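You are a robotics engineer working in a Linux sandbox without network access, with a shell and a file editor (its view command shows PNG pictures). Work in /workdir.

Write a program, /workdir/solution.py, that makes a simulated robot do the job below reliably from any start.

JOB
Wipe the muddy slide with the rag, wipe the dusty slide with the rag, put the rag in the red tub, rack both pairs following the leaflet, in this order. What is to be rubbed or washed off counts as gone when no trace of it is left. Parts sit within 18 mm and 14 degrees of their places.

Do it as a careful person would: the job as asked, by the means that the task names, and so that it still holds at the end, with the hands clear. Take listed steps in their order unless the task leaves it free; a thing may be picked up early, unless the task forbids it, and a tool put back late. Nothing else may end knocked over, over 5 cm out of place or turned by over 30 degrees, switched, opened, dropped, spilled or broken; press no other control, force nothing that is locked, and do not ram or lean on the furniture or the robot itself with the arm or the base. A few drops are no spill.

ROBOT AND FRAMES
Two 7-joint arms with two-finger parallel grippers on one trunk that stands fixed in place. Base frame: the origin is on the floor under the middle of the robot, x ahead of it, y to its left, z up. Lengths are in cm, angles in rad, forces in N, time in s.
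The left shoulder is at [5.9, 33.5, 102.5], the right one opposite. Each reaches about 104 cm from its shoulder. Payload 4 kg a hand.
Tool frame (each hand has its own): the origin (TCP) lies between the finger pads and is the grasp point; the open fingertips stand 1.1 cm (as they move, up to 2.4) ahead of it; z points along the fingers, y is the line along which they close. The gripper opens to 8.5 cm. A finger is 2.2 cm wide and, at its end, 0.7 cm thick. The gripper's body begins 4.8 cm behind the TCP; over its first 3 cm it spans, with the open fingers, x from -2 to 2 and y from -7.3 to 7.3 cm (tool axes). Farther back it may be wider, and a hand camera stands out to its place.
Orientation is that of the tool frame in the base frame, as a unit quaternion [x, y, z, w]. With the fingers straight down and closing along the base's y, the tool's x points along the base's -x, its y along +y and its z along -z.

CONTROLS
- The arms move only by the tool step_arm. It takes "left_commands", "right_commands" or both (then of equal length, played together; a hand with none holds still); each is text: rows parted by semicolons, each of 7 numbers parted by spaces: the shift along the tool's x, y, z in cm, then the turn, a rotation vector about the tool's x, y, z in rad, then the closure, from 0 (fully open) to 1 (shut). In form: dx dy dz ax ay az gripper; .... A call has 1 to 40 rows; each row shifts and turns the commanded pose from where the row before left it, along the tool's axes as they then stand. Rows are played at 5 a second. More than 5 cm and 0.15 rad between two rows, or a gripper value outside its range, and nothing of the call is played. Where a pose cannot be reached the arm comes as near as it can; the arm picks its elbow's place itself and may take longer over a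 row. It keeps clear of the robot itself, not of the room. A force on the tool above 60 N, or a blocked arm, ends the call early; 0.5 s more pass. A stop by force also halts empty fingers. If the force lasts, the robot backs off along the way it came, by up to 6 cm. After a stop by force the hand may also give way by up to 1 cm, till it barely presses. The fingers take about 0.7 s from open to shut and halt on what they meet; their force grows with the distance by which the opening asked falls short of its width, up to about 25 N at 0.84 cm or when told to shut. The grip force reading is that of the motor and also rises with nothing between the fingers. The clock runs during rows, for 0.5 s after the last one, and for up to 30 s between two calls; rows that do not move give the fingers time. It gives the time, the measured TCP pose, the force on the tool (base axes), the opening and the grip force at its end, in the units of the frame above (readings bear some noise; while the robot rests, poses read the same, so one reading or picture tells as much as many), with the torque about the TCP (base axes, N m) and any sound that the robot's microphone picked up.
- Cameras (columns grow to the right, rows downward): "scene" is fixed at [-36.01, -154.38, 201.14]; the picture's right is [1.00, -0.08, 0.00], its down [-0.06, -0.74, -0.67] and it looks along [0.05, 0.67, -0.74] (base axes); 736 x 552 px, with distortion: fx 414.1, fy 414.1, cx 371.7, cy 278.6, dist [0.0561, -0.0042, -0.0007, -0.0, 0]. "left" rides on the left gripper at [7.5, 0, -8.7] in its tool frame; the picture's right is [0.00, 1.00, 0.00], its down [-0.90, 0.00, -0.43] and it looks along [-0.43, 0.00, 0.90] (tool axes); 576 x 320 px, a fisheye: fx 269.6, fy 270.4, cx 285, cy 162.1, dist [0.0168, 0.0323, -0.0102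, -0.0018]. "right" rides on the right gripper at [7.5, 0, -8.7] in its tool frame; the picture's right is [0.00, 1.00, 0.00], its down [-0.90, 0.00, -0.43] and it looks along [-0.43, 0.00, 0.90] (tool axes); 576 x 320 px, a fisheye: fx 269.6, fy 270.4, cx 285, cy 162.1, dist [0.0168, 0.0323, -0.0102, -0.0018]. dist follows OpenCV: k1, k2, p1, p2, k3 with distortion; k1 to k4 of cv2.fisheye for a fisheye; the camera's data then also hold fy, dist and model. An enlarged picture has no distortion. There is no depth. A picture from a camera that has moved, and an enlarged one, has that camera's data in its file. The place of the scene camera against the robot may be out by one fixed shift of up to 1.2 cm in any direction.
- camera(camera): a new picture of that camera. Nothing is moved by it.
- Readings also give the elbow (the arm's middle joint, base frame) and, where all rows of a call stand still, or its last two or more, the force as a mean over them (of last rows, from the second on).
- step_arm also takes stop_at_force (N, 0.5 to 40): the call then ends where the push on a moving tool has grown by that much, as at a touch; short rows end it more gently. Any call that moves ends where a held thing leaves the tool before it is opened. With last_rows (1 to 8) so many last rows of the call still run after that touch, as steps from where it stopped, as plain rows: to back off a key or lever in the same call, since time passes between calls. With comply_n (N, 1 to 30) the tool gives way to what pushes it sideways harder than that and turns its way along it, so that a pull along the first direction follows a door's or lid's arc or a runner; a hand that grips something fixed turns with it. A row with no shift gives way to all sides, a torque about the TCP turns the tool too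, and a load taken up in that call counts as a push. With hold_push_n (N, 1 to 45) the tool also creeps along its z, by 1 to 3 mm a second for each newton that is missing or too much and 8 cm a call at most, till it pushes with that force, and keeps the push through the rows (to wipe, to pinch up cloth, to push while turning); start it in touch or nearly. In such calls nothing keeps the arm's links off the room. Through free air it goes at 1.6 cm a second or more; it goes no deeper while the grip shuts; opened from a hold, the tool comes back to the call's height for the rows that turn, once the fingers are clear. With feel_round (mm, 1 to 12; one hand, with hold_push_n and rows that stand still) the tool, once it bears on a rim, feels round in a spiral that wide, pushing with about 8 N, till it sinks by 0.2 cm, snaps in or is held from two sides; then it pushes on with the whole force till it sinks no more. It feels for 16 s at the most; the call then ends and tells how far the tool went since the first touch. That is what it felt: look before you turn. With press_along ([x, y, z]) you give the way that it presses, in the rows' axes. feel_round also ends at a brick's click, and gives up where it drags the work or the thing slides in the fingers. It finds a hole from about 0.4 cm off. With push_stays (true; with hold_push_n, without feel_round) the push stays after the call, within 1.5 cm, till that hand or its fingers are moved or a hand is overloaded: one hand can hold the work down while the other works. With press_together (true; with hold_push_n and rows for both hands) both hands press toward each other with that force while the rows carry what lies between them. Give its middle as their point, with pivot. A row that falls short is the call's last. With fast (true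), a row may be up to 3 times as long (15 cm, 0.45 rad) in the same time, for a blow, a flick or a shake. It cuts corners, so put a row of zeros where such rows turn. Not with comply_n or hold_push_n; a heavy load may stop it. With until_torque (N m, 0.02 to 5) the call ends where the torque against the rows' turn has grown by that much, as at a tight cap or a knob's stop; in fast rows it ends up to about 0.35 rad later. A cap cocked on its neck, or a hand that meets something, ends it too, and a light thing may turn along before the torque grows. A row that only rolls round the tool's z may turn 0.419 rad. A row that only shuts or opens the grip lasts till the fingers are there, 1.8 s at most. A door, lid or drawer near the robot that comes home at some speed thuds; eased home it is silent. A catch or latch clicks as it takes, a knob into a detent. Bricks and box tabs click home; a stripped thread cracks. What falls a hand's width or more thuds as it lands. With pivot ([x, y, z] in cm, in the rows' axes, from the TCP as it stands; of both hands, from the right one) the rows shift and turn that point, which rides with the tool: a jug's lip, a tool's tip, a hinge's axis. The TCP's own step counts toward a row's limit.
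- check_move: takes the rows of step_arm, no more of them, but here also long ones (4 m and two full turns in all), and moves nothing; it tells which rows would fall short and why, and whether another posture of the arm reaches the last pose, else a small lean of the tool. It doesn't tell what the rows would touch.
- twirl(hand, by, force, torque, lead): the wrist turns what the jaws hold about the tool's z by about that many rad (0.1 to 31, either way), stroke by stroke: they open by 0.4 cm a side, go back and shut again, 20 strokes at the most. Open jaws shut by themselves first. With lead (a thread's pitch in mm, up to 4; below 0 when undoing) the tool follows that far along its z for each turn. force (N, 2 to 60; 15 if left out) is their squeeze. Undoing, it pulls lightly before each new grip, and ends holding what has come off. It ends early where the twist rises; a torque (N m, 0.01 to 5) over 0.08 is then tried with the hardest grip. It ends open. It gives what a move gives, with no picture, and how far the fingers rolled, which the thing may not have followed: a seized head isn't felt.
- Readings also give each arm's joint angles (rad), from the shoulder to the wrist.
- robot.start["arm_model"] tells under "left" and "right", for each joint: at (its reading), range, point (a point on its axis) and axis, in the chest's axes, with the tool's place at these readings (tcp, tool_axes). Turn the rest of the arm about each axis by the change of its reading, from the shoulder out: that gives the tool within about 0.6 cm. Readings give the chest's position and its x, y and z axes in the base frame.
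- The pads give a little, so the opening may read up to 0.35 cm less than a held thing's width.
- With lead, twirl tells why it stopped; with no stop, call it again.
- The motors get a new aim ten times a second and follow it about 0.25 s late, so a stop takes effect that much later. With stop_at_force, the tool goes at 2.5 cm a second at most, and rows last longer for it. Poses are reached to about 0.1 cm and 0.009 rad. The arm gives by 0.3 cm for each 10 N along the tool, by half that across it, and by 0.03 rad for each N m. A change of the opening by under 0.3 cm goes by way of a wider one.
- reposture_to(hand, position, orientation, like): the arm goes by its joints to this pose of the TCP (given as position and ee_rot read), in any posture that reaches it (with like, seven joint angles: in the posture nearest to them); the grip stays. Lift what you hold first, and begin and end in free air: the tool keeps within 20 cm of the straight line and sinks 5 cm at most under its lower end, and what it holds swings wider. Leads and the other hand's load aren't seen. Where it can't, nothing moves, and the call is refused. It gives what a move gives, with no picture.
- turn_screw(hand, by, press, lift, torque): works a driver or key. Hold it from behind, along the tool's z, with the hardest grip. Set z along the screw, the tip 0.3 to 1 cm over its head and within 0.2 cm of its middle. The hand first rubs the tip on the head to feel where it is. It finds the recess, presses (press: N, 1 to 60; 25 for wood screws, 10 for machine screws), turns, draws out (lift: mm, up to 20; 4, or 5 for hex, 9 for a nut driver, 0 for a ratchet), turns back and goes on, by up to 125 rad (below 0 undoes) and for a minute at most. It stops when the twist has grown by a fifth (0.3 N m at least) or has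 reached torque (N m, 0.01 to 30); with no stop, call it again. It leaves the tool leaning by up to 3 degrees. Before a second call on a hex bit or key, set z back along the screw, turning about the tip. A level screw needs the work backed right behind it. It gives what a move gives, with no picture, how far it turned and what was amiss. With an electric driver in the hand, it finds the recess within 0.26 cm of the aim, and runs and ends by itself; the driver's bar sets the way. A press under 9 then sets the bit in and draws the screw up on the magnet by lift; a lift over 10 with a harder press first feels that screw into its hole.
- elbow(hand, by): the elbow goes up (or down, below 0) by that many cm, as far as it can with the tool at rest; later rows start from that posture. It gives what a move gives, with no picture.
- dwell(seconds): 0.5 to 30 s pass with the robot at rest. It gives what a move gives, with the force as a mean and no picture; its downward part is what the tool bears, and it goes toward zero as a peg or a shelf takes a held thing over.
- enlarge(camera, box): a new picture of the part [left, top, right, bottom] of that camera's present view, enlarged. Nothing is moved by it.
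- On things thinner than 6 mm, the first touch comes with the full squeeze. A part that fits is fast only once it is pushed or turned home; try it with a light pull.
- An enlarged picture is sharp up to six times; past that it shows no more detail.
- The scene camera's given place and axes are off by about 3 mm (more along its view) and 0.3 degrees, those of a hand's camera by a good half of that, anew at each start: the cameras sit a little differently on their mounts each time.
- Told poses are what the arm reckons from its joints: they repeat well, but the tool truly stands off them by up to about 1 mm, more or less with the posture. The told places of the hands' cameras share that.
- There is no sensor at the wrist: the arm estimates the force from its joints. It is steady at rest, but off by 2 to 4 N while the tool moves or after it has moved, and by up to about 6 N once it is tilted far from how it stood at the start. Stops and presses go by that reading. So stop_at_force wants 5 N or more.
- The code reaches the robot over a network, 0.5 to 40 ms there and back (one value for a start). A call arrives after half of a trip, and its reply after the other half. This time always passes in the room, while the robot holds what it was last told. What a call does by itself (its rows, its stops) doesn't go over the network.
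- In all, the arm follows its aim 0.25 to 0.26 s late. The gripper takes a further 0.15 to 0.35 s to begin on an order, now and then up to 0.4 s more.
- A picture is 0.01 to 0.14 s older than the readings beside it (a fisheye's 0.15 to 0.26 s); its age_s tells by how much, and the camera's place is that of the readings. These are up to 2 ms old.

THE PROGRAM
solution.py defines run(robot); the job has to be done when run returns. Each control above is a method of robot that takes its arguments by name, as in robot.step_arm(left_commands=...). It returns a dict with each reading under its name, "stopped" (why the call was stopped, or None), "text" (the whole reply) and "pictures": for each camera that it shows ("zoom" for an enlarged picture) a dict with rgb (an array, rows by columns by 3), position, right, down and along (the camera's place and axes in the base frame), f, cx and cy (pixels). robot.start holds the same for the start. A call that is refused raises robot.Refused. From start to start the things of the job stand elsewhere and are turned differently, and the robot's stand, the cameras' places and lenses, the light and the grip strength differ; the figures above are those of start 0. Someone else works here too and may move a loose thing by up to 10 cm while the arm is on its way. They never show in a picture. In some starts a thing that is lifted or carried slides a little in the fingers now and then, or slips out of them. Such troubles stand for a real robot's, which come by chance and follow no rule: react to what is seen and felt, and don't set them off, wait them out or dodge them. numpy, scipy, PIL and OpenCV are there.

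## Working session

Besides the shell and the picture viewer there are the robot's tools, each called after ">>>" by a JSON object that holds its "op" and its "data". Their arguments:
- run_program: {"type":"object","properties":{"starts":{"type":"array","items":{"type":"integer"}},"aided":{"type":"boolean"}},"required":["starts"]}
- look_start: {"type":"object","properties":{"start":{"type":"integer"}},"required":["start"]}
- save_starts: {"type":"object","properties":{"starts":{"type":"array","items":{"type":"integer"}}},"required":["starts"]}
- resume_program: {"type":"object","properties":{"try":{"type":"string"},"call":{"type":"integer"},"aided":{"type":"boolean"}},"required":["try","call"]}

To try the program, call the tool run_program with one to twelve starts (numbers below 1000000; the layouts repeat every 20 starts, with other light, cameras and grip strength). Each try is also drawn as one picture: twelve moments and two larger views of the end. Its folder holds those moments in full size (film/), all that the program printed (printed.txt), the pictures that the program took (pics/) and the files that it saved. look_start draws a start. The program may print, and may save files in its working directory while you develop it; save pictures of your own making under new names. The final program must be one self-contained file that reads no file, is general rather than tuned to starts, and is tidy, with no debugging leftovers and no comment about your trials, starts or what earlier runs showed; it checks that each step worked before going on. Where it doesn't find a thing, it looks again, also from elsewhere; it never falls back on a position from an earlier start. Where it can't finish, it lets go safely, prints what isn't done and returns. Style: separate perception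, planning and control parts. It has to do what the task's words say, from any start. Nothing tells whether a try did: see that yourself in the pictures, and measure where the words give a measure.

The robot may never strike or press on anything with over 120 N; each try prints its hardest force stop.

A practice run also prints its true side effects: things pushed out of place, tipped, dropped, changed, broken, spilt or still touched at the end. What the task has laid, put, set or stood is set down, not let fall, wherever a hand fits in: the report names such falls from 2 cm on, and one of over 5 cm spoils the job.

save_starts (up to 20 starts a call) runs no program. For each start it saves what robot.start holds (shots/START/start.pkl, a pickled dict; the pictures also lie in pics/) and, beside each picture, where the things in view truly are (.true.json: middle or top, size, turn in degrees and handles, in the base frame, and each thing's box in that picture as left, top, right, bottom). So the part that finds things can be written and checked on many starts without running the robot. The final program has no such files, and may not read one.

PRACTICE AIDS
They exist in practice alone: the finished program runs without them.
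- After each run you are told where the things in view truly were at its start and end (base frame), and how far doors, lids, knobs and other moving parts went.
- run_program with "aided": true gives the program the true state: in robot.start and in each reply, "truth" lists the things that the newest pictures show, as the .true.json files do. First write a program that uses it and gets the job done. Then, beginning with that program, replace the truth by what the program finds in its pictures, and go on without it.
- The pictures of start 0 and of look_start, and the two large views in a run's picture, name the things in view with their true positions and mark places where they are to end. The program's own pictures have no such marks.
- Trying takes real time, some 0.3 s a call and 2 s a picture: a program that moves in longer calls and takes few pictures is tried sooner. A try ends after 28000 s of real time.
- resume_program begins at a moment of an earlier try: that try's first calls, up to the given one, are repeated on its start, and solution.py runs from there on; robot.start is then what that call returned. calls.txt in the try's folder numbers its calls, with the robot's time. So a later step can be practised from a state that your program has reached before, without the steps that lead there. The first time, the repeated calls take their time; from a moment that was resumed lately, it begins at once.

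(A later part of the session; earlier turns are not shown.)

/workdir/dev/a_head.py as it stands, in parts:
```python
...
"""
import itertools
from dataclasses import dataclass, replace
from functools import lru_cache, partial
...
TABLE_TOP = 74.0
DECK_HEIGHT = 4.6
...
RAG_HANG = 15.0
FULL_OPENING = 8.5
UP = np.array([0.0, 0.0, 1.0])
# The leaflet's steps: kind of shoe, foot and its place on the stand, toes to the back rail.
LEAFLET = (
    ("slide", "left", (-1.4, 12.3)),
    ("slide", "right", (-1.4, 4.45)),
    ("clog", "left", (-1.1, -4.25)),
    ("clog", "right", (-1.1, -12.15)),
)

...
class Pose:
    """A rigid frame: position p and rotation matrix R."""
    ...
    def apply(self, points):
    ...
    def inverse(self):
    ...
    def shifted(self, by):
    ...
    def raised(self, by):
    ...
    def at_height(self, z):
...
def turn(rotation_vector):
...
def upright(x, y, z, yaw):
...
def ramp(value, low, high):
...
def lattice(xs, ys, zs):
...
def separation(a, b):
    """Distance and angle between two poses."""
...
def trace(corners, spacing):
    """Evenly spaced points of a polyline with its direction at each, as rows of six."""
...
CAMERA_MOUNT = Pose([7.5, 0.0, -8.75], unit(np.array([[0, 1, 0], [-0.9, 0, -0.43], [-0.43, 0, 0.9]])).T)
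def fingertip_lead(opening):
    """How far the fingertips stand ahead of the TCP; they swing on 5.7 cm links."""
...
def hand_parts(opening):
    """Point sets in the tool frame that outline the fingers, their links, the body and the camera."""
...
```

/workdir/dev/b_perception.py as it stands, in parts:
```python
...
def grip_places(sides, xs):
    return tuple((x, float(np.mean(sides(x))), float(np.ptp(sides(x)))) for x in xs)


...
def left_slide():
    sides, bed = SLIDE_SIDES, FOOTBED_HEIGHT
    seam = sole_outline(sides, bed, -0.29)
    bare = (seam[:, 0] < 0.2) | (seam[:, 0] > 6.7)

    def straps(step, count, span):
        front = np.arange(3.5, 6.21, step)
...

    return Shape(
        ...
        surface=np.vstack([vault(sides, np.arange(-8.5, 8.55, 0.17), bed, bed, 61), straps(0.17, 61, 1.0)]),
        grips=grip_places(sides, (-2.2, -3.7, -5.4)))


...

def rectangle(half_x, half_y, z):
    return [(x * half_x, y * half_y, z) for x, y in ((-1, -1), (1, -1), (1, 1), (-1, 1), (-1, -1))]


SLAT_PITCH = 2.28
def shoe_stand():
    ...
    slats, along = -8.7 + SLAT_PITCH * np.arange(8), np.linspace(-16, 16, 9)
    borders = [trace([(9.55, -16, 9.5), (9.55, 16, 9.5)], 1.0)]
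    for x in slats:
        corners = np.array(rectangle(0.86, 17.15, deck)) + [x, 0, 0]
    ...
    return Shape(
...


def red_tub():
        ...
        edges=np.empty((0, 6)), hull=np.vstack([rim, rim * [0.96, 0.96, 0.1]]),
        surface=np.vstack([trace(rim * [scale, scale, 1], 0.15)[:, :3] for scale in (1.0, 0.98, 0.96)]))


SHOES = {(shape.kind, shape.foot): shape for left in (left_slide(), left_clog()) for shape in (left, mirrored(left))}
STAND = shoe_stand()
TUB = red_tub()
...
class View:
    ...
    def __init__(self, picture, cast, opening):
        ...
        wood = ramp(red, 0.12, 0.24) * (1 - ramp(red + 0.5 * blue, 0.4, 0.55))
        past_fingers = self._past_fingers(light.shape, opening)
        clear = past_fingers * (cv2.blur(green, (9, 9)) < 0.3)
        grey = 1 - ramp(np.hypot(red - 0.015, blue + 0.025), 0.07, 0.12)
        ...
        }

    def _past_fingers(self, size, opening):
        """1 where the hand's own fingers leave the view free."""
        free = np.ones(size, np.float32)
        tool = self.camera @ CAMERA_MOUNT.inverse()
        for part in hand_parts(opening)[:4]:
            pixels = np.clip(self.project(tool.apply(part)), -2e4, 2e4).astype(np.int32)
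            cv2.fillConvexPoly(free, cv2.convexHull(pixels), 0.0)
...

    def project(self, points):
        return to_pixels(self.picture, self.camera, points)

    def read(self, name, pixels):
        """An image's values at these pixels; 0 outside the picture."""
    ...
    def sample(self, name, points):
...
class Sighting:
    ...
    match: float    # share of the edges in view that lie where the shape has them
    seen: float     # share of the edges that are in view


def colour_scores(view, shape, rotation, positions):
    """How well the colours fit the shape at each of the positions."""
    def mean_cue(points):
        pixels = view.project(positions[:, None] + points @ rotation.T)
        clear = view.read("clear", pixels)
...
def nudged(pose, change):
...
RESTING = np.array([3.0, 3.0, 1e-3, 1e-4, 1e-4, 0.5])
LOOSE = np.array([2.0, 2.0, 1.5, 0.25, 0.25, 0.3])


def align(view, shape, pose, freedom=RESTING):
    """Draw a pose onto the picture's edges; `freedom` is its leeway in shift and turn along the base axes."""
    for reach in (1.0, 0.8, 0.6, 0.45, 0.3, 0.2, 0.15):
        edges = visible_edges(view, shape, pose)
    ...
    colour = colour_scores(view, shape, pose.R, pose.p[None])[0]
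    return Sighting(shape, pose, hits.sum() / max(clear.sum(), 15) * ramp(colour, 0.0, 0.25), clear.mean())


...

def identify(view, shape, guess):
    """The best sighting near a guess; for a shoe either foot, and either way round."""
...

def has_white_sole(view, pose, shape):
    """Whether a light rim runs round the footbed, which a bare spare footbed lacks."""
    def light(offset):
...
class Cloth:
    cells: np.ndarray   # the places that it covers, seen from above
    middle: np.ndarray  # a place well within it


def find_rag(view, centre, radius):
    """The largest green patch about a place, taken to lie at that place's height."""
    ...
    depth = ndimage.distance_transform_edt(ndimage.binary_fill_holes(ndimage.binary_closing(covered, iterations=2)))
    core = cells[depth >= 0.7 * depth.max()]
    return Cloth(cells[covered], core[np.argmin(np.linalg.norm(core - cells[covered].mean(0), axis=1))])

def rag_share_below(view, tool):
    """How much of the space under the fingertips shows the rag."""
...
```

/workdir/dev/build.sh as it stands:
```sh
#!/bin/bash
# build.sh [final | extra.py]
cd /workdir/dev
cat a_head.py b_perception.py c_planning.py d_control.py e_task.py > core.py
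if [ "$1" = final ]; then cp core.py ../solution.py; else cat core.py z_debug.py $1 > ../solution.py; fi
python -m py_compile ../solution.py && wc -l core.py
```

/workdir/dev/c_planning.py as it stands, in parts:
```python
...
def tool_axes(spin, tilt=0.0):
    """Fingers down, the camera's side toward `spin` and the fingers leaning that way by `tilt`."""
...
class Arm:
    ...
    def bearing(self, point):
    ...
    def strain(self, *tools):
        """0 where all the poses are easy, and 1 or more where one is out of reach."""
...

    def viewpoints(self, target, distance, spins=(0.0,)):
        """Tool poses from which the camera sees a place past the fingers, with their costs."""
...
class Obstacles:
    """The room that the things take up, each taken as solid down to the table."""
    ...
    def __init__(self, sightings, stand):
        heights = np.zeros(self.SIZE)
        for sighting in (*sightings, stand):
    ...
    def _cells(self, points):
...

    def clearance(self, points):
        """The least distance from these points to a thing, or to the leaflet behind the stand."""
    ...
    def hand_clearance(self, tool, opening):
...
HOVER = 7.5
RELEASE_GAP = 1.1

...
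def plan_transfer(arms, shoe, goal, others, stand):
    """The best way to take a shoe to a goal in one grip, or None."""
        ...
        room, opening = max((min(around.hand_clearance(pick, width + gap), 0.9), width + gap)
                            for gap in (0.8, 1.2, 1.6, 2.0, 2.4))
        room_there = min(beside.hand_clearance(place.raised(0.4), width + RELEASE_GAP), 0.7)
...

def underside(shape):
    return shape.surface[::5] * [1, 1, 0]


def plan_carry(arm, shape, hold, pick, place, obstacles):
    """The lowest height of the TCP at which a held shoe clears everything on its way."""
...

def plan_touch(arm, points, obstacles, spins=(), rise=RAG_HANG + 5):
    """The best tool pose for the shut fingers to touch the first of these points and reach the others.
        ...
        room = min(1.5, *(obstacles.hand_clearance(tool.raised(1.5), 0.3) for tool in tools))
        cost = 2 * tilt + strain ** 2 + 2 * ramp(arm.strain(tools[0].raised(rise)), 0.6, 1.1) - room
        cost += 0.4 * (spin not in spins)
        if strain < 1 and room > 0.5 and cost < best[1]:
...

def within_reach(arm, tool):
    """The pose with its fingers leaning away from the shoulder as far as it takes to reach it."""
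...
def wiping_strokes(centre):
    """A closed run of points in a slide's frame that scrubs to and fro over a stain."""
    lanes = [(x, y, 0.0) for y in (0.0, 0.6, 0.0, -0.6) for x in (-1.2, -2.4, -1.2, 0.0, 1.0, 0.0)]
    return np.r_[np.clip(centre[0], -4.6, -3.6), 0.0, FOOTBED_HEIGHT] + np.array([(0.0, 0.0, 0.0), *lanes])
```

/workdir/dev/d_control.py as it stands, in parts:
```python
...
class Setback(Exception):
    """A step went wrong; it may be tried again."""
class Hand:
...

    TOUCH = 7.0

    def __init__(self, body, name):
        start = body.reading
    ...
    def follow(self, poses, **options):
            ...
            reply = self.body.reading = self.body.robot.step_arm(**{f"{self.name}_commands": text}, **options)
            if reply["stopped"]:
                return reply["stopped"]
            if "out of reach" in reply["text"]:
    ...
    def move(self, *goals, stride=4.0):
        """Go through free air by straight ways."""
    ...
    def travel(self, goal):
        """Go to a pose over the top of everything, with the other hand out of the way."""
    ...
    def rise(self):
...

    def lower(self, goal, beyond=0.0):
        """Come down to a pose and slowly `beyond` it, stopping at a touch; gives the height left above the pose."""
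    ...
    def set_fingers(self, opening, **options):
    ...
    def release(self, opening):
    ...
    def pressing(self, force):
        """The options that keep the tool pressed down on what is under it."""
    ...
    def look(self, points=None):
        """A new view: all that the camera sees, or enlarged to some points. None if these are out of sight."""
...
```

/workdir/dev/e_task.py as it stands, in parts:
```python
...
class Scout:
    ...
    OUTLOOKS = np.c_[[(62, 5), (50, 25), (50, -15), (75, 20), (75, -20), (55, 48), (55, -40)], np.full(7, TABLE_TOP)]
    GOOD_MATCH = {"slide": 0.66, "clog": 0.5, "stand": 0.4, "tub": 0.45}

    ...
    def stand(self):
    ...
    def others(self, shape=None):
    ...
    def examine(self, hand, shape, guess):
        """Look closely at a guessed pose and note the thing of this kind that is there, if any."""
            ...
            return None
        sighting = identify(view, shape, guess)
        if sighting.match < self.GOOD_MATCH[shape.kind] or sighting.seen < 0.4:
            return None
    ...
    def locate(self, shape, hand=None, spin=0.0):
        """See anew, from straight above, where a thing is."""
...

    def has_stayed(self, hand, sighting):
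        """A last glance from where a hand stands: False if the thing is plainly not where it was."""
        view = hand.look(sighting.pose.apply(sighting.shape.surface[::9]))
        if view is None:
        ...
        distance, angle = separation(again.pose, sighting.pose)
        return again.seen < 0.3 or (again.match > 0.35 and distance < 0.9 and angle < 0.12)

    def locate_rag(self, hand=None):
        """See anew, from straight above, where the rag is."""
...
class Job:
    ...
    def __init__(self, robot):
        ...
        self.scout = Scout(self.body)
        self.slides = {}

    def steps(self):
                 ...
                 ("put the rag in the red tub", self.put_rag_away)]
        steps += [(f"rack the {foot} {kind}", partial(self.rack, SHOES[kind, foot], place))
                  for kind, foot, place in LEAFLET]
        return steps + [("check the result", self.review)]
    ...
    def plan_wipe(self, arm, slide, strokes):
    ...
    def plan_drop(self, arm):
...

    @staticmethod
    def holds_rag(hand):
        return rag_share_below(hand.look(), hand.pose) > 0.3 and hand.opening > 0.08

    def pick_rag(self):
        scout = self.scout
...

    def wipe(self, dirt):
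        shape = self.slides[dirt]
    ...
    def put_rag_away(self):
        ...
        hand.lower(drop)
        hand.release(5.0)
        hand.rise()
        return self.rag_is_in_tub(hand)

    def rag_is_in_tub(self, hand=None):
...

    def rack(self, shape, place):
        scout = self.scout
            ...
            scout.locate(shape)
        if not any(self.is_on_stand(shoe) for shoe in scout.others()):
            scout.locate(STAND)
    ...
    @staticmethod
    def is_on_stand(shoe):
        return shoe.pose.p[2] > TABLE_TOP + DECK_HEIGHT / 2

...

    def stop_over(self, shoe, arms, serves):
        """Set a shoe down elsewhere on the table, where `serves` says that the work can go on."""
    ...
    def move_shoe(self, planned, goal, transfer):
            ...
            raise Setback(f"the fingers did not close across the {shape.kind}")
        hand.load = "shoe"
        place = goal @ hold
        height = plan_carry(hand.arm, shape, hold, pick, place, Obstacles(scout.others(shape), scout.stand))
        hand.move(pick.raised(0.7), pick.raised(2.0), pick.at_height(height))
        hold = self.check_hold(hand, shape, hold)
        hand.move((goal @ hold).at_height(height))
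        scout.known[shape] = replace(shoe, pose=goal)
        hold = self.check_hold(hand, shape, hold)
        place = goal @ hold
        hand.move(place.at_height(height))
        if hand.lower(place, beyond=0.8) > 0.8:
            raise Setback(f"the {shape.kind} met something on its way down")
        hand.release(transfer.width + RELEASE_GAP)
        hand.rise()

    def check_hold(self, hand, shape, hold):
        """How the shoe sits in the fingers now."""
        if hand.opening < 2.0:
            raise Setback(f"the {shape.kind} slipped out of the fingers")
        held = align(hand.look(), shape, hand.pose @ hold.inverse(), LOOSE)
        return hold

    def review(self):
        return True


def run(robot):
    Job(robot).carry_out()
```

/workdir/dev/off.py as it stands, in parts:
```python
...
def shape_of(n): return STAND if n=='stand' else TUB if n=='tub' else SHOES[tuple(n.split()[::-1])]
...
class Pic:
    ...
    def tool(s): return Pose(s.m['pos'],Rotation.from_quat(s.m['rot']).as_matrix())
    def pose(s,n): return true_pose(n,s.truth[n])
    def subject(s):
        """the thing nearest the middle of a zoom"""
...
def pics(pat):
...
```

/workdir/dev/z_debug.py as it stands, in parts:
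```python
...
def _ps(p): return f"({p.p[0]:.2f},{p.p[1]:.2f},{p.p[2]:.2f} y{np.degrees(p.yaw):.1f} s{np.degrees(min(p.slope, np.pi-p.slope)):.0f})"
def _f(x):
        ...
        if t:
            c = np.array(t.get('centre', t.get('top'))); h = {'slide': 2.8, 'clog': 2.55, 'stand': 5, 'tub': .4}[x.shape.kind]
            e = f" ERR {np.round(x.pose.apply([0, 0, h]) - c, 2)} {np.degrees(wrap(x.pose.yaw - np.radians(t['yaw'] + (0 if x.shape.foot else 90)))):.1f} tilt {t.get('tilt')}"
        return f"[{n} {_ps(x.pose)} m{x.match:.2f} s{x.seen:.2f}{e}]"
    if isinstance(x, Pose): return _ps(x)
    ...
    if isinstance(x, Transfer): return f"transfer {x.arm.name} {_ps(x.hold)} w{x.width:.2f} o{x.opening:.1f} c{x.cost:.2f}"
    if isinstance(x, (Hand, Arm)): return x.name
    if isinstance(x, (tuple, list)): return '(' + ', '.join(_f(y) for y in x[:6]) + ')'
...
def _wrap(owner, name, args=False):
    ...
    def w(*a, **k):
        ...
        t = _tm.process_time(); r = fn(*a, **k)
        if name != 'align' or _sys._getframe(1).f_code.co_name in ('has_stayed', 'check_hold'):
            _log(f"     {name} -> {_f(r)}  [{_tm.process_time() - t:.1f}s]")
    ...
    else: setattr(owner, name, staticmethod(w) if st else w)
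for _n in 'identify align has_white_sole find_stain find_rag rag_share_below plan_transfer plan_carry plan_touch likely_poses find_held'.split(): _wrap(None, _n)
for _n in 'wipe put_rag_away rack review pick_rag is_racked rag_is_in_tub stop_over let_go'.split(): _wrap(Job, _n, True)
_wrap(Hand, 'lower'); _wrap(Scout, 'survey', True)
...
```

View /workdir/pics/v.png

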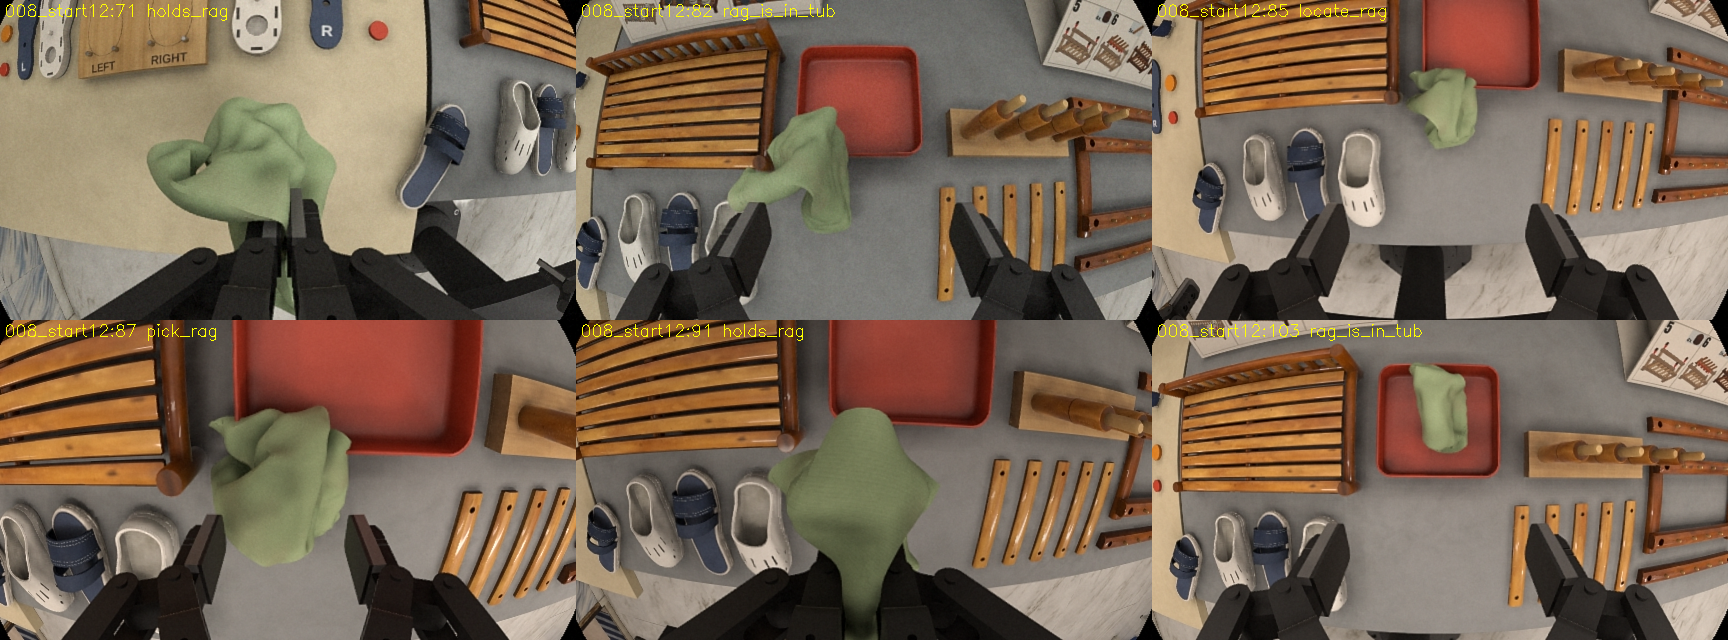

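```bash
cd /workdir/dev && python - <<'E'
s=open('a_head.py').read()
s=s.replace("import itertools\n","import copy\nimport itertools\n")
open('a_head.py','w').write(s)

s=open('b_perception.py').read()
old=s[s.index('    def _past_fingers('):s.index('    def project(self, points):')]
new='''    def _past(self, solids, size):
        """1 where the view is not blocked by these solids, each given by points that outline it."""
        free = np.ones(size, np.float32)
        for points in solids:
            pixels = np.clip(self.project(points), -2e4, 2e4).astype(np.int32)
            cv2.fillConvexPoly(free, cv2.convexHull(pixels), 0.0)
        return cv2.erode(free, np.ones((9, 9), np.uint8))

    def behind(self, sightings):
        """The same view, with what these things cover counted as hidden."""
        solids = [each.pose.apply(np.vstack([each.shape.surface[::5], underside(each.shape)])) for each in sightings]
        view, clear = copy.copy(self), self.images["clear"]
        view.images = {**self.images, "clear": clear * self._past(solids, clear.shape)}
        return view

    def in_frame(self, frame):
        """The same view, for places that are given in another frame."""
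        view = copy.copy(self)
        view.camera = frame.inverse() @ self.camera
        return view

'''
s=s.replace(old,new)
s=s.replace('''        past_fingers = self._past_fingers(light.shape, opening)
''','''        tool = self.camera @ CAMERA_MOUNT.inverse()
        past_fingers = self._past([tool.apply(part) for part in hand_parts(opening)[:4]], light.shape)
''')
s=s.replace('''def rectangle(half_x''','''def underside(shape):
    return shape.surface[::5] * [1, 1, 0]


def rectangle(half_x''')
s=s.replace('''    seen: float     # share of the edges that are in view
''','''    seen: float     # share of the edges that are in view
    colour: float   # how well the colours fit

    @property
    def score(self):
        return self.match * ramp(self.colour, 0.0, 0.25)
''')
s=s.replace("hits.sum() / max(clear.sum(), 15) * ramp(colour, 0.0, 0.25), clear.mean())","hits.sum() / max(clear.sum(), 15), clear.mean(), colour)")
old=s[s.index('def identify('):s.index('def has_white_sole')]
new='''def best_aligned(view, starts, freedom=RESTING):
    return max((align(view, shape, pose, freedom) for shape, pose in starts), key=lambda sighting: sighting.score)


def identify(view, shape, guess):
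    """The best sighting near a guess; of a shoe either foot, and either way round."""
    if shape is STAND:
        return identify_stand(view, guess)
    if shape is TUB:
        return align(view, shape, align(view, shape, guess).pose)
    starts = []
    for foot, rotation in itertools.product(("left", "right"), (guess.R, guess.R @ turn(np.pi * UP))):
        shoe = SHOES[shape.kind, foot]
        trials = guess.apply(lattice(np.arange(-4, 4.1, 0.5), np.arange(-1, 1.1, 0.5), 0))
        best = trials[np.argmax(colour_scores(view, shoe, rotation, trials))]
        starts += [(shoe, Pose(best + shift * rotation[:, 0], rotation)) for shift in (-1.2, 0.0, 1.2)]
    return best_aligned(view, [(shape, guess), *starts])


def identify_stand(view, guess):
    """The slats give the stand's turn and place to within their pitch; its outline tells which slat is which."""
    points, inward = STAND.edges[:, :3], 0.3 * np.cross(UP, STAND.edges[:, 3:])

    def contrast(pose):
        steps = view.sample("timber", pose.apply(points + inward)) - view.sample("timber", pose.apply(points - inward))
        return (np.clip(steps, -0.5, 0.5) * view.sample("clear", pose.apply(points))).sum()

    def colour(pose):
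        return colour_scores(view, STAND, pose.R, pose.p[None])[0]

    sideways, lengthways = np.arange(-4, 4.1, 0.25), SLAT_PITCH * np.arange(-3, 4)
    for measure, trials in ((contrast, lattice(np.arange(-1.2, 1.1, 0.3), 0, np.arange(-0.2, 0.21, 0.02))),
                            (colour, lattice(lengthways, sideways[::4], 0)), (contrast, lattice(0, sideways / 2, 0))):
        guess = max((guess @ upright(x, y, 0.0, yaw) for x, y, yaw in trials), key=measure)
    return align(view, STAND, guess)


def follow_held(view, first):
    """Where a shoe sits between the fingers now; the view and its first sighting there are in the tool frame."""
    now = align(view, first.shape, first.pose, PINCHED)
    if now.match > first.match - 0.1 and separation(now.pose, first.pose)[0] < 0.4:
        return first
    slips = [Pose([x, 0.0, z], turn([0.0, pitch, 0.0])) @ first.pose
             for x, z, pitch in lattice(np.arange(-2.4, 2.5, 1.2), [0.0, 1.0], np.arange(-0.3, 0.31, 0.15))]
    return max([now, *(align(view, first.shape, pose, PINCHED) for pose in slips)],
               key=lambda sighting: sighting.match - 0.04 * separation(sighting.pose, first.pose)[0])


'''
s=s.replace(old,new)
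s=s.replace("LOOSE = np.array([2.0, 2.0, 1.5, 0.25, 0.25, 0.3])\n","LOOSE = np.array([2.0, 2.0, 1.5, 0.25, 0.25, 0.3])\nPINCHED = np.array([1.0, 0.1, 0.5, 0.005, 0.1, 0.02])\n")
s=s.replace("grip_places(sides, (-2.2, -3.7, -5.4))","grip_places(sides, (-2.2, -3.7, -5.4))").replace("float(np.ptp(sides(x))))","float(np.ptp(sides(x))) + 0.3)")
open('b_perception.py','w').write(s)

s=open('c_planning.py').read()
s=s.replace('''def underside(shape):
    return shape.surface[::5] * [1, 1, 0]


''','')
s=s.replace("cost = 2 * tilt + strain ** 2 + 2 * ramp(arm.strain(tools[0].raised(rise)), 0.6, 1.1) - room","cost = tilt + 5 * tilt ** 2 + strain ** 2 + ramp(arm.strain(tools[0].raised(rise)), 0.6, 1.1) - room")
s=s.replace("cost += 0.4 * (spin not in spins)","cost += 0.3 * (spin not in spins)")
s=s.replace("for gap in (0.8, 1.2, 1.6, 2.0, 2.4))","for gap in (0.6, 1.0, 1.4, 1.8, 2.2))").replace("RELEASE_GAP = 1.1","RELEASE_GAP = 0.9")
s=s.replace("for x in (-1.2, -2.4, -1.2, 0.0, 1.0, 0.0)]","for x in (-0.9, -1.8, -0.8, 0.2, 1.2, 0.0)]")
open('c_planning.py','w').write(s)

s=open('d_control.py').read()
s=s.replace('''    def lower(self''','''    def draw_back(self, distance):
        """Pull the fingers out along their own length."""
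        self.move(self.pose @ Pose([0.0, 0.0, -distance]), stride=1.5)

    def lower(self''')
open('d_control.py','w').write(s)

s=open('e_task.py').read()
s=s.replace('"stand": 0.4','"stand": 0.5')
s=s.replace('''        sighting = identify(view, shape, guess)
        if sighting.match < self.GOOD_MATCH[shape.kind] or sighting.seen < 0.4:''','''        sighting = identify(view.behind(self.others()) if shape is STAND else view, shape, guess)
        if sighting.score < self.GOOD_MATCH[shape.kind] or sighting.seen < (0.4 if shape.foot else 0.15):''')
s=s.replace('''    def has_stayed(self, hand, sighting):
        """A last glance from where a hand stands: False if the thing is plainly not where it was."""
        view = hand.look(sighting.pose.apply(sighting.shape.surface[::9]))''','''    @staticmethod
    def has_stayed(hand, sighting):
        """A last glance from where a hand stands: False if the thing is plainly not where it was."""
        far = np.linalg.norm(hand.pose.p - sighting.pose.p) > 20
        view = hand.look(sighting.pose.apply(sighting.shape.surface[::9]) if far else None)''')
s=s.replace("again.match > 0.35 and","again.match > 0.4 and")
s=s.replace('''        hand.release(5.0)
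        hand.rise()
        return self.rag_is_in_tub(hand)
''','''        hand.release(4.5)
        hand.draw_back(13.0)
        if rag_share_below(hand.look(), hand.pose) > 2:
            pass
        return self.rag_is_in_tub(hand)
''')
old=s[s.index('        hand.load = "shoe"\n'):s.index('    def review(self):')]
new='''        hand.load = "shoe"
        grasped = align(hand.look().in_frame(hand.pose), shape, hold.inverse(), PINCHED)
        short = goal @ Pose([-2.0 * self.is_on_stand(goal), 0.0, 0.0]) @ hold
        height = plan_carry(hand.arm, shape, hold, pick, short, Obstacles(scout.others(shape), scout.stand))
        hand.move(pick.raised(0.7), pick.raised(2.0), pick.at_height(height))
        self.check_hold(hand, grasped)
        hand.move(short.at_height(height))
        slip, view = self.check_hold(hand, grasped)
        hold = hold @ slip.inverse()
        scout.known[shape] = replace(shoe, pose=hand.pose @ hold.inverse())
        if self.is_on_stand(goal):
            goal = scout.stand_shift(view) @ goal
        scout.known[shape] = replace(shoe, pose=goal)
        place = goal @ hold
        hand.move(place.at_height(height))
        if hand.lower(place, beyond=0.8) > 0.8:
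            raise Setback(f"the {shape.kind} met something on its way down")
        hand.release(hand.opening + RELEASE_GAP)
        hand.rise()

    def check_hold(self, hand, grasped):
        """How far the shoe has slid in the fingers since it was grasped, and the view that shows it."""
        if hand.opening < 2.0:
            raise Setback(f"the {grasped.shape.kind} slipped out of the fingers")
        view = hand.look()
        return follow_held(view.in_frame(hand.pose), grasped).pose @ grasped.pose.inverse(), view

'''
s=s.replace(old,new)
s=s.replace('''    def is_on_stand(shoe):
        return shoe.pose.p[2]''','''    def is_on_stand(pose):
        return pose.p[2]''').replace("self.is_on_stand(shoe) for shoe","self.is_on_stand(shoe.pose) for shoe")
s=s.replace('''    def locate_rag(self''','''    def stand_shift(self, view):
        """By how much a close view puts the stand off from where it was last seen."""
        last = self.stand
        again = align(view.behind(self.others()), STAND, last.pose)
        if again.match < 0.45 or again.seen < 0.08:
            return Pose(np.zeros(3))
        return again.pose @ last.pose.inverse()

    def locate_rag(self''')
open('e_task.py','w').write(s)
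s=open('z_debug.py').read()
s=s.replace("('has_stayed', 'check_hold')","('has_stayed', 'check_hold', 'move_shoe', 'stand_shift', 'follow_held')").replace("find_held","follow_held")
s=s.replace("m{x.match:.2f} s{x.seen:.2f}","m{x.match:.2f} s{x.seen:.2f} c{x.colour:.2f}").replace("        if t:\n            c = np.array","        if t and x.pose.p[2] > 50:\n            c = np.array")
open('z_debug.py','w').write(s)
E
./build.sh; cat > t8.py <<'E'
from off import *
rng=np.random.default_rng(0)
for p in pics(sys.argv[1]):
    oth=[Sighting(shape_of(n),p.pose(n),1,1,1) for n in p.truth if ' ' in n]
    if p.subject()=='stand' and 'has_stayed' not in p.why and p.n>30:
        v=p.view().behind(oth); t=p.pose('stand'); o=[]
        for k in range(4):
            s=identify(v,STAND,nudged(t,rng.uniform(-1,1,6)*[3,2.5,0,0,0,.12])); o.append(np.r_[(s.pose.p-t.p)[:2],np.degrees(s.pose.yaw-t.yaw),s.match,s.seen,s.colour])
        print(p.name,np.median(o,0).round(2),np.ptp(o,axis=0).round(1)[:3])
    if 'check_hold' in p.why and p.tool().p[0]>p.pose('stand').p[0]-10:
        t=p.pose('stand'); s=align(p.view().behind(oth),STAND,t.shifted([.3,.3,0])); print('   held',p.name,np.r_[(s.pose.p-t.p)[:2],np.degrees(s.pose.yaw-t.yaw),s.match,s.seen,s.colour].round(2))
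E
python t8.py '008*'
```

```text
1399 core.py
008_start0:101 [0.53 0.03 0.18 0.86 1.   0.96] [0. 0. 0.]
   held 008_start0:112 [0.04 0.08 0.18 0.8  0.5  0.73]
008_start0:118 [ 0.16  0.07 -0.12  0.89  0.8   0.94] [0. 0. 0.]
   held 008_start0:129 [ 0.17  0.11 -0.26  0.86  0.41  0.8 ]
008_start0:135 [ 0.21  0.15 -0.16  0.85  0.69  0.86] [0. 0. 0.]
   held 008_start0:168 [ 0.49 -0.14 -0.22  0.91  0.22  0.6 ]
008_start0:174 [ 0.56  0.06 -0.09  0.88  0.45  0.93] [0. 0. 0.]
   held 008_start0:205 [-0.24  0.29  0.31  0.98  0.12  0.27]
008_start0:212 [0.41 0.1  0.22 0.89 0.29 0.78] [0. 0. 0.]
008_start12:105 [ 0.07  0.2  -0.09  0.92  1.    1.  ] [0. 0. 0.]
   held 008_start12:115 [-0.08  1.34 -0.05  0.84  0.47  0.55]
008_start12:121 [ 0.05 -1.01 -0.22  0.88  0.8   0.67] [0. 0. 0.]
   held 008_start12:132 [-0.04 -0.66 -0.15  0.88  0.41  0.61]
008_start12:138 [ 0.03  0.22 -0.26  0.91  0.64  0.99] [0. 0. 0.]
   held 008_start12:150 [ 0.02 -0.97 -0.02  0.96  0.32  0.32]
008_start12:156 [ 0.1   0.22 -0.37  0.88  0.49  0.99] [0.  1.1 0. ]
   held 008_start12:187 [ 0.11  0.08 -0.08  0.94  0.1   0.21]
008_start12:193 [ 0.03 -0.34 -0.45  0.81  0.31  0.58] [0.  1.1 0. ]
008_start19:81 [ 0.04  0.07 -0.01  0.83  0.99  0.98] [0. 0. 0.]
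   held 008_start19:91 [ 0.12  1.19 -0.22  0.74  0.43  0.51]
008_start19:97 [ 0.08 -0.07  0.22  0.84  0.79  0.97] [0. 0. 0.]
008_start19:99 [0.06 0.18 0.38 0.82 0.8  0.96] [0. 0. 0.]
   held 008_start19:110 [ 0.12 -0.34  0.28  0.76  0.39  0.54]
008_start19:116 [ 0.08 -0.42  0.18  0.83  0.64  0.81] [0.  1.  0.1]
   held 008_start19:127 [-0.22 -0.9   0.49  0.9   0.34  0.37]
008_start19:133 [0.11 0.1  0.19 0.81 0.49 0.95] [0.  1.1 0.1]
   held 008_start19:144 [ 1.25 -1.06  0.34  0.88  0.06 -0.02]
008_start19:150 [0.22 0.68 0.4  0.8  0.3  0.7 ] [0.1 1.  0. ]
008_start5:91 [-0.06 -0.13 -0.01  0.86  1.    0.99] [0. 0. 0.]
   held 008_start5:102 [0.18 1.22 0.48 0.75 0.45 0.5 ]
008_start5:108 [0.12 0.04 0.11 0.86 0.78 0.99] [0. 0. 0.]
   held 008_start5:119 [ 0.17 -0.42  0.24  0.77  0.38  0.53]
008_start5:125 [0.21 0.1  0.17 0.85 0.63 0.99] [0. 0. 0.]
   held 008_start5:144 [-0.05 -0.22 -0.05  0.92  0.21  0.44]
008_start5:150 [-0.04 -1.25 -0.11  0.8   0.5   0.52] [0. 0. 0.]
   held 008_start5:181 [ 0.12 -1.06  0.1   0.86  0.08 -0.01]
008_start5:187 [0.22 0.19 0.24 0.83 0.32 0.42] [0.  2.  0.1]
```

```bash
cd /workdir/dev && python - <<'E'
s=open('b_perception.py').read()
s=s.replace('''    borders = [trace([(9.55, -16, 9.5), (9.55, 16, 9.5)], 1.0)]
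''','''    borders = [trace(rail, 0.6) for rail in ([(9.55, -16, 9.5), (9.55, 16, 9.5)], [(-7, -18.3, 4), (6, -18.3, 4)],
                                             [(6, 18.3, 4), (-7, 18.3, 4)])]
''')
s=s.replace('''def align(view, shape, pose, freedom=RESTING):
    """Draw a pose onto the picture's edges; `freedom` is its leeway in shift and turn along the base axes."""
    for reach in (1.0, 0.8, 0.6, 0.45, 0.3, 0.2, 0.15):''','''def align(view, shape, pose, freedom=RESTING, within=1.0):
    """Draw a pose onto the picture's edges `within` a distance; `freedom` is its leeway in shift and turn."""
    for reach in np.geomspace(within, 0.15, 7):''')
old=s[s.index('def identify_stand('):s.index('def follow_held')]
new='''def identify_stand(view, guess, roughly=True):
    """The slats give the stand's turn and place to within their pitch; its outline tells which slat is which."""
    points, inward = STAND.edges[:, :3], 0.3 * np.cross(UP, STAND.edges[:, 3:])

    def contrast(pose):
        steps = view.sample("timber", pose.apply(points + inward)) - view.sample("timber", pose.apply(points - inward))
        return (np.clip(steps, -0.5, 0.5) * view.sample("clear", pose.apply(points))).sum()

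    def colour(pose):
        return colour_scores(view, STAND, pose.R, pose.p[None])[0]

    def best(measure, xs=0, ys=0, yaws=0):
        return max((guess @ upright(x, y, 0.0, yaw) for x, y, yaw in lattice(xs, ys, yaws)), key=measure)

    if roughly:
        guess = best(contrast, xs=np.arange(-1.2, 1.1, 0.3), yaws=np.arange(-0.2, 0.21, 0.02))
        guess = best(colour, xs=SLAT_PITCH * np.arange(-3, 4), ys=np.arange(-4, 4.1, 0.8))
    guess = best(contrast, ys=np.arange(-1.6, 1.7, 0.2))
    return align(view, STAND, guess, within=0.5)


'''
s=s.replace(old,new)
open('b_perception.py','w').write(s)
E
sed -i 's/STAND,t.shifted(\[.3,.3,0\]))/STAND,t.shifted([.3,.3,0]),within=.6)/' t8.py; ./build.sh; python t8.py '008*'
```

```text
1403 core.py
008_start0:101 [0.54 0.04 0.19 0.75 1.   0.96] [0. 0. 0.]
   held 008_start0:112 [0.04 0.26 0.2  0.79 0.48 0.76]
008_start0:118 [ 0.18  0.08 -0.15  0.78  0.83  0.94] [0. 0. 0.]
   held 008_start0:129 [ 0.18  0.06 -0.32  0.77  0.46  0.8 ]
008_start0:135 [ 0.22  0.15 -0.2   0.74  0.74  0.86] [0. 0. 0.]
   held 008_start0:168 [ 0.49 -0.25 -0.24  0.85  0.25  0.59]
008_start0:174 [ 0.57  0.05 -0.08  0.76  0.5   0.93] [0. 0. 0.]
   held 008_start0:205 [-0.21 -0.03  0.17  0.8   0.15  0.28]
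008_start0:212 [0.43 0.07 0.23 0.76 0.36 0.76] [0. 0. 0.]
008_start12:105 [ 0.09  0.21 -0.12  0.84  1.    1.  ] [0. 0. 0.]
   held 008_start12:115 [-0.08  0.41 -0.04  0.86  0.41  0.57]
008_start12:121 [ 0.08  0.12 -0.26  0.81  0.8   1.  ] [0. 0. 0.]
   held 008_start12:132 [-0.05 -0.07 -0.07  0.84  0.4   0.71]
008_start12:138 [ 0.04  0.26 -0.22  0.82  0.69  1.  ] [0. 0. 0.]
   held 008_start12:150 [ 0.03 -0.15 -0.03  0.91  0.3   0.4 ]
008_start12:156 [ 0.12  0.27 -0.41  0.78  0.57  0.99] [0. 0. 0.]
   held 008_start12:187 [ 0.12  0.   -0.13  0.7   0.11  0.21]
008_start12:193 [ 0.06  0.22 -0.43  0.72  0.41  0.88] [0. 0. 0.]
008_start19:81 [ 0.05  0.08 -0.01  0.76  0.99  0.98] [0. 0. 0.]
   held 008_start19:91 [ 0.08  0.27 -0.19  0.8   0.4   0.53]
008_start19:97 [ 0.1  -0.04  0.13  0.78  0.82  0.97] [0. 0. 0.]
008_start19:99 [0.09 0.21 0.32 0.77 0.83 0.96] [0. 0. 0.]
   held 008_start19:110 [ 0.15 -0.03  0.23  0.74  0.38  0.56]
008_start19:116 [0.13 0.14 0.12 0.76 0.69 0.96] [0. 0. 0.]
   held 008_start19:127 [-0.19 -0.11  0.52  0.91  0.32  0.45]
008_start19:133 [0.15 0.13 0.15 0.76 0.57 0.96] [0. 0. 0.]
   held 008_start19:144 [ 0.13 -0.08  0.36  0.95  0.05  0.09]
008_start19:150 [0.22 0.22 0.35 0.73 0.41 0.86] [0. 0. 0.]
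008_start5:91 [-0.05 -0.13  0.01  0.74  1.    0.99] [0. 0. 0.]
   held 008_start5:102 [0.19 0.3  0.51 0.81 0.39 0.5 ]
008_start5:108 [0.14 0.06 0.11 0.82 0.82 0.99] [0. 0. 0.]
   held 008_start5:119 [0.08 0.   0.67 0.69 0.37 0.57]
008_start5:125 [0.24 0.14 0.07 0.79 0.69 0.99] [0. 0. 0.]
   held 008_start5:144 [-0.06 -0.3  -0.08  0.84  0.23  0.4 ]
008_start5:150 [ 0.03 -0.11 -0.3   0.71  0.53  0.99] [0. 0. 0.]
   held 008_start5:181 [ 0.1  -0.1  -0.22  0.82  0.07  0.1 ]
008_start5:187 [0.24 0.27 0.26 0.74 0.4  0.84] [0. 0. 0.]
```

```bash
cd /workdir/dev && python - <<'E'
s=open('b_perception.py').read()
s=s.replace('''    middle: np.ndarray  # a place well within it
''','''    core: np.ndarray    # those that lie well within it, the most central first

    @property
    def middle(self):
        return self.core[0]
''')
s=s.replace('''    core = cells[depth >= 0.7 * depth.max()]
    return Cloth(cells[covered], core[np.argmin(np.linalg.norm(core - cells[covered].mean(0), axis=1))])''','''    core = cells[depth >= min(0.7 * depth.max(), 1.6 / step)]
    return Cloth(cells[covered], core[np.argsort(np.linalg.norm(core - cells[covered].mean(0), axis=1))])''')
s=s.replace('''surface=np.vstack([trace(rim * [scale, scale, 1], 0.15)[:, :3] for scale in (1.0, 0.98, 0.96)]))''','''surface=np.vstack([lattice(np.arange(-7, 7, 0.18), np.arange(-7.5, 7.5, 0.18), 0.4),
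                           *(trace(rim * [scale, scale, 1], 0.15)[:, :3] for scale in (1.0, 0.98, 0.96))]))''')
open('b_perception.py','w').write(s)

s=open('c_planning.py').read()
s=s.replace("heights = np.zeros(self.SIZE)","heights = self.heights = np.full(self.SIZE, TABLE_TOP)")
s=s.replace('''    def clearance(self, points):''','''    def tops(self, points):
        return self.heights[self._cells(points)]

    def clearance(self, points):''')
old=s[s.index('def plan_touch('):s.index('def within_reach(')]
new='''def plan_touch(arm, points, obstacles, spins=None, opening=0.3):
    """The best tool pose for the shut fingers to touch the first of these points and reach the others.

    Gives the pose and its cost, or None and infinity.
    """
    best = None, np.inf
    spins = spins or (0.0, *(arm.bearing(points[0]) + np.radians([0, -30, 30])))
    for spin, tilt in itertools.product(spins, np.radians(range(0, 45, 4))):
        axes = tool_axes(spin, tilt)
        tools = [Pose(point - axes @ [-1.1 * ramp(tilt, 0.0, 0.2), 0, fingertip_lead(0.0)], axes) for point in points]
        strain, lifted = arm.strain(*tools, tools[0].raised(10.0)), arm.strain(tools[0].raised(RAG_HANG + 5))
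        room = min(1.5, *(obstacles.hand_clearance(tool.raised(1.5), opening) for tool in tools))
        cost = tilt + 5 * tilt ** 2 + strain ** 2 + ramp(lifted, 0.6, 1.1) - room + 0.3 * (spin != spins[0])
        if strain < 1 and room > 0.5 and cost < best[1]:
            best = tools[0], cost
    return best


@dataclass(eq=False)
class Pinch:
    tool: Pose
    opening: float
    level: bool     # whether the rag lies on a level face here, which the fingers may press on
    cost: float


def plan_pinch(arm, rag, obstacles):
    """Where and how to pinch up the rag with nothing else between the fingers, or None."""
    options = []
    spins = (0.0, arm.bearing(rag.middle), -arm.side * np.pi / 2)
    for point, spin, opening in itertools.product(rag.core[:600:5], spins, (5.9, 3.0)):
        swept = lattice([-1.3, 0.0, 1.3], np.linspace(-1, 1, 15) * (opening / 2 + 1.0), 0.0)
        tops = obstacles.tops(upright(*point, spin).apply(swept))
        level = np.ptp(tops) < 0.3
        cost = 0.4 * np.linalg.norm(point - rag.middle) + 0.3 * abs(spin) - 0.2 * opening - 1.5 * level
        options.append((cost, np.r_[point[:2], tops.max() + 0.3 * (not level)], spin, opening, level))
    pinches = []
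    for cost, point, spin, opening, level in sorted(options, key=lambda option: option[0])[:30]:
        tool, effort = plan_touch(arm, [point], obstacles, (spin,), opening)
        if tool:
            pinches.append(Pinch(tool, opening, level, cost + effort))
    return min(pinches, key=lambda pinch: pinch.cost, default=None)


'''
s=s.replace(old,new)
open('c_planning.py','w').write(s)

s=open('d_control.py').read()
s=s.replace('''            if reply["stopped"]:
                return''','''            if self.load and (self.opening < self.THINNEST[self.load] or "left the tool" in (reply["stopped"] or "")):
                lost, self.load = self.load, None
                raise Setback(f"the {lost} slipped out of the {self.name} hand")
            if reply["stopped"]:
                return''').replace("    TOUCH = 7.0\n",'    TOUCH = 7.0\n    THINNEST = {"rag": 0.07, "shoe": 1.0}\n')
open('d_control.py','w').write(s)

s=open('a_head.py').read()
s=s.replace('''LEAFLET = (
    ("slide", "left", (-1.4, 12.3)),
    ("slide", "right", (-1.4, 4.45)),
    ("clog", "left", (-1.1, -4.25)),
    ("clog", "right", (-1.1, -12.15)),
)''','''LEAFLET = {
    ("slide", "left"): (-1.35, 12.3),
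    ("slide", "right"): (-1.35, 4.4),
    ("clog", "left"): (-1.15, -4.25),
    ("clog", "right"): (-1.15, -12.2),
}''')
open('a_head.py','w').write(s)

s=open('e_task.py').read()
s=s.replace("STAND, last.pose)\n","STAND, last.pose, within=0.7)\n").replace("again.seen < 0.08","again.seen < 0.05")
s=s.replace(", spins=(0.0,))",")")
old=s[s.index('    @staticmethod\n    def holds_rag'):s.index('    def wipe(self')]
new='''    @staticmethod
    def holds_rag(hand):
        return rag_share_below(hand.look(), hand.pose) > 0.2

    def choose_rag_hand(self):
        """The hand that can do the rest of the rag's work most easily."""
        scout = self.scout
        rag, obstacles = scout.rag or scout.locate_rag(), Obstacles(scout.others(), scout.stand)
        slides = [scout.known[shape] for shape in self.dirty.values() if shape in scout.known]

        def effort(hand):
            pinch = plan_pinch(hand.arm, rag, obstacles)
            costs = [self.plan_wipe(hand.arm, slide, wiping_strokes(np.zeros(3)))[1] for slide in slides]
            return 2 * pinch.cost + np.minimum([*costs, self.plan_drop(hand.arm)[1]], 9).sum() if pinch else np.inf

        return min(self.body.hands.values(), key=effort)

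    def pick_rag(self):
        scout, hand = self.scout, self.choose_rag_hand()
        rag = scout.locate_rag(hand)
        pinch = plan_pinch(hand.arm, rag, Obstacles(scout.others(), scout.stand))
        if pinch is None:
            raise Setback("the rag is out of reach")
        hand.closure = 1 - pinch.opening / FULL_OPENING
        hand.travel(pinch.tool.raised(8.0))
        again = find_rag(hand.look(), rag.middle, 20.0)
        if again is None or np.linalg.norm(again.middle - rag.middle) > 3.5:
            raise Setback("the rag has moved")
        if hand.lower(pinch.tool, beyond=1.2 * pinch.level) > 1.5:
            raise Setback("the fingers met something on their way down")
        hand.set_fingers(0.0, **(hand.pressing(5.0) if pinch.level else {}))
        hand.load = "rag"
        hand.rise()
        if not self.holds_rag(hand):
            raise Setback("the rag did not come up")
        scout.rag = None
        return hand

'''
s=s.replace(old,new).replace("self.slides","self.dirty")
s=s.replace('''        if rag_share_below(hand.look(), hand.pose) > 2:
            pass
''','''        hand.look()
''')
s=s.replace('''partial(self.rack, SHOES[kind, foot], place))
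                  for kind, foot, place in LEAFLET]''','''partial(self.rack, step + 1))
                  for step, (kind, foot) in enumerate(LEAFLET)]''')
s=s.replace("        self.dirty = {}\n","        self.dirty = {}\n        self.racked = set()\n")
old=s[s.index('    def rack(self'):s.index('    def stop_over(')]
new='''    def slot(self, shape):
        return self.scout.stand.pose @ upright(*LEAFLET[shape.kind, shape.foot], DECK_HEIGHT, 0.0)

    def rack(self, count):
        """Rack the first of the leaflet's shoes that is not in its place; tells whether the first `count` are."""
        scout, arms = self.scout, self.body.arms
        due = [SHOES[name] for name in LEAFLET][:count]
        shape = next((each for each in due if each not in self.racked), None)
        if shape is None:
            return True
        if not self.racked:
            scout.locate(STAND)
        shoe, goal = scout.known.get(shape) or scout.locate(shape), self.slot(shape)

        def plan(pose):
            return plan_transfer(arms, replace(shoe, pose=pose), goal, scout.others(shape), scout.stand)

        transfer = plan(shoe.pose)
        if transfer is None:
            self.stop_over(scout.locate(shape), arms, plan)
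            return False
        self.move_shoe(shoe, goal, transfer)
        self.racked.add(shape)
        self.check_stand()
        return self.racked.issuperset(due)

    @staticmethod
    def is_on_stand(pose):
        return pose.p[2] > TABLE_TOP + DECK_HEIGHT / 2

    def check_stand(self):
        """Count as racked only the shoes that are seen in their places."""
        scout = self.scout
        scout.locate(STAND)
        for shape in list(self.racked):
            shoe = scout.examine(scout.eye, shape, self.slot(shape))
            distance, angle = separation(shoe.pose, self.slot(shape)) if shoe else (np.inf, np.inf)
            if distance > 1.0 or angle > np.radians(7) or shoe.shape is not shape:
                self.racked.remove(shape)

'''
s=s.replace(old,new)
s=s.replace('''    def review(self):
        return True
''','''    def review(self):
        """See that the rag is still in the tub and the shoes in their places, and mend what is not."""
        if not self.rag_is_in_tub():
            self.put_rag_away()
            self.check_stand()
            return False
        return self.rack(len(LEAFLET))
''')
open('e_task.py','w').write(s)
s=open('z_debug.py').read()
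s=s.replace("is_racked","check_stand").replace("plan_touch likely","plan_pinch likely")
s=s.replace("    if isinstance(x, (Hand, Arm))","    if isinstance(x, Pinch): return f'pinch {_ps(x.tool)} o{x.opening} level {x.level} c{x.cost:.2f}'\n    if isinstance(x, (Hand, Arm))")
open('z_debug.py','w').write(s)
E
./build.sh
```

```text
1454 core.py
```

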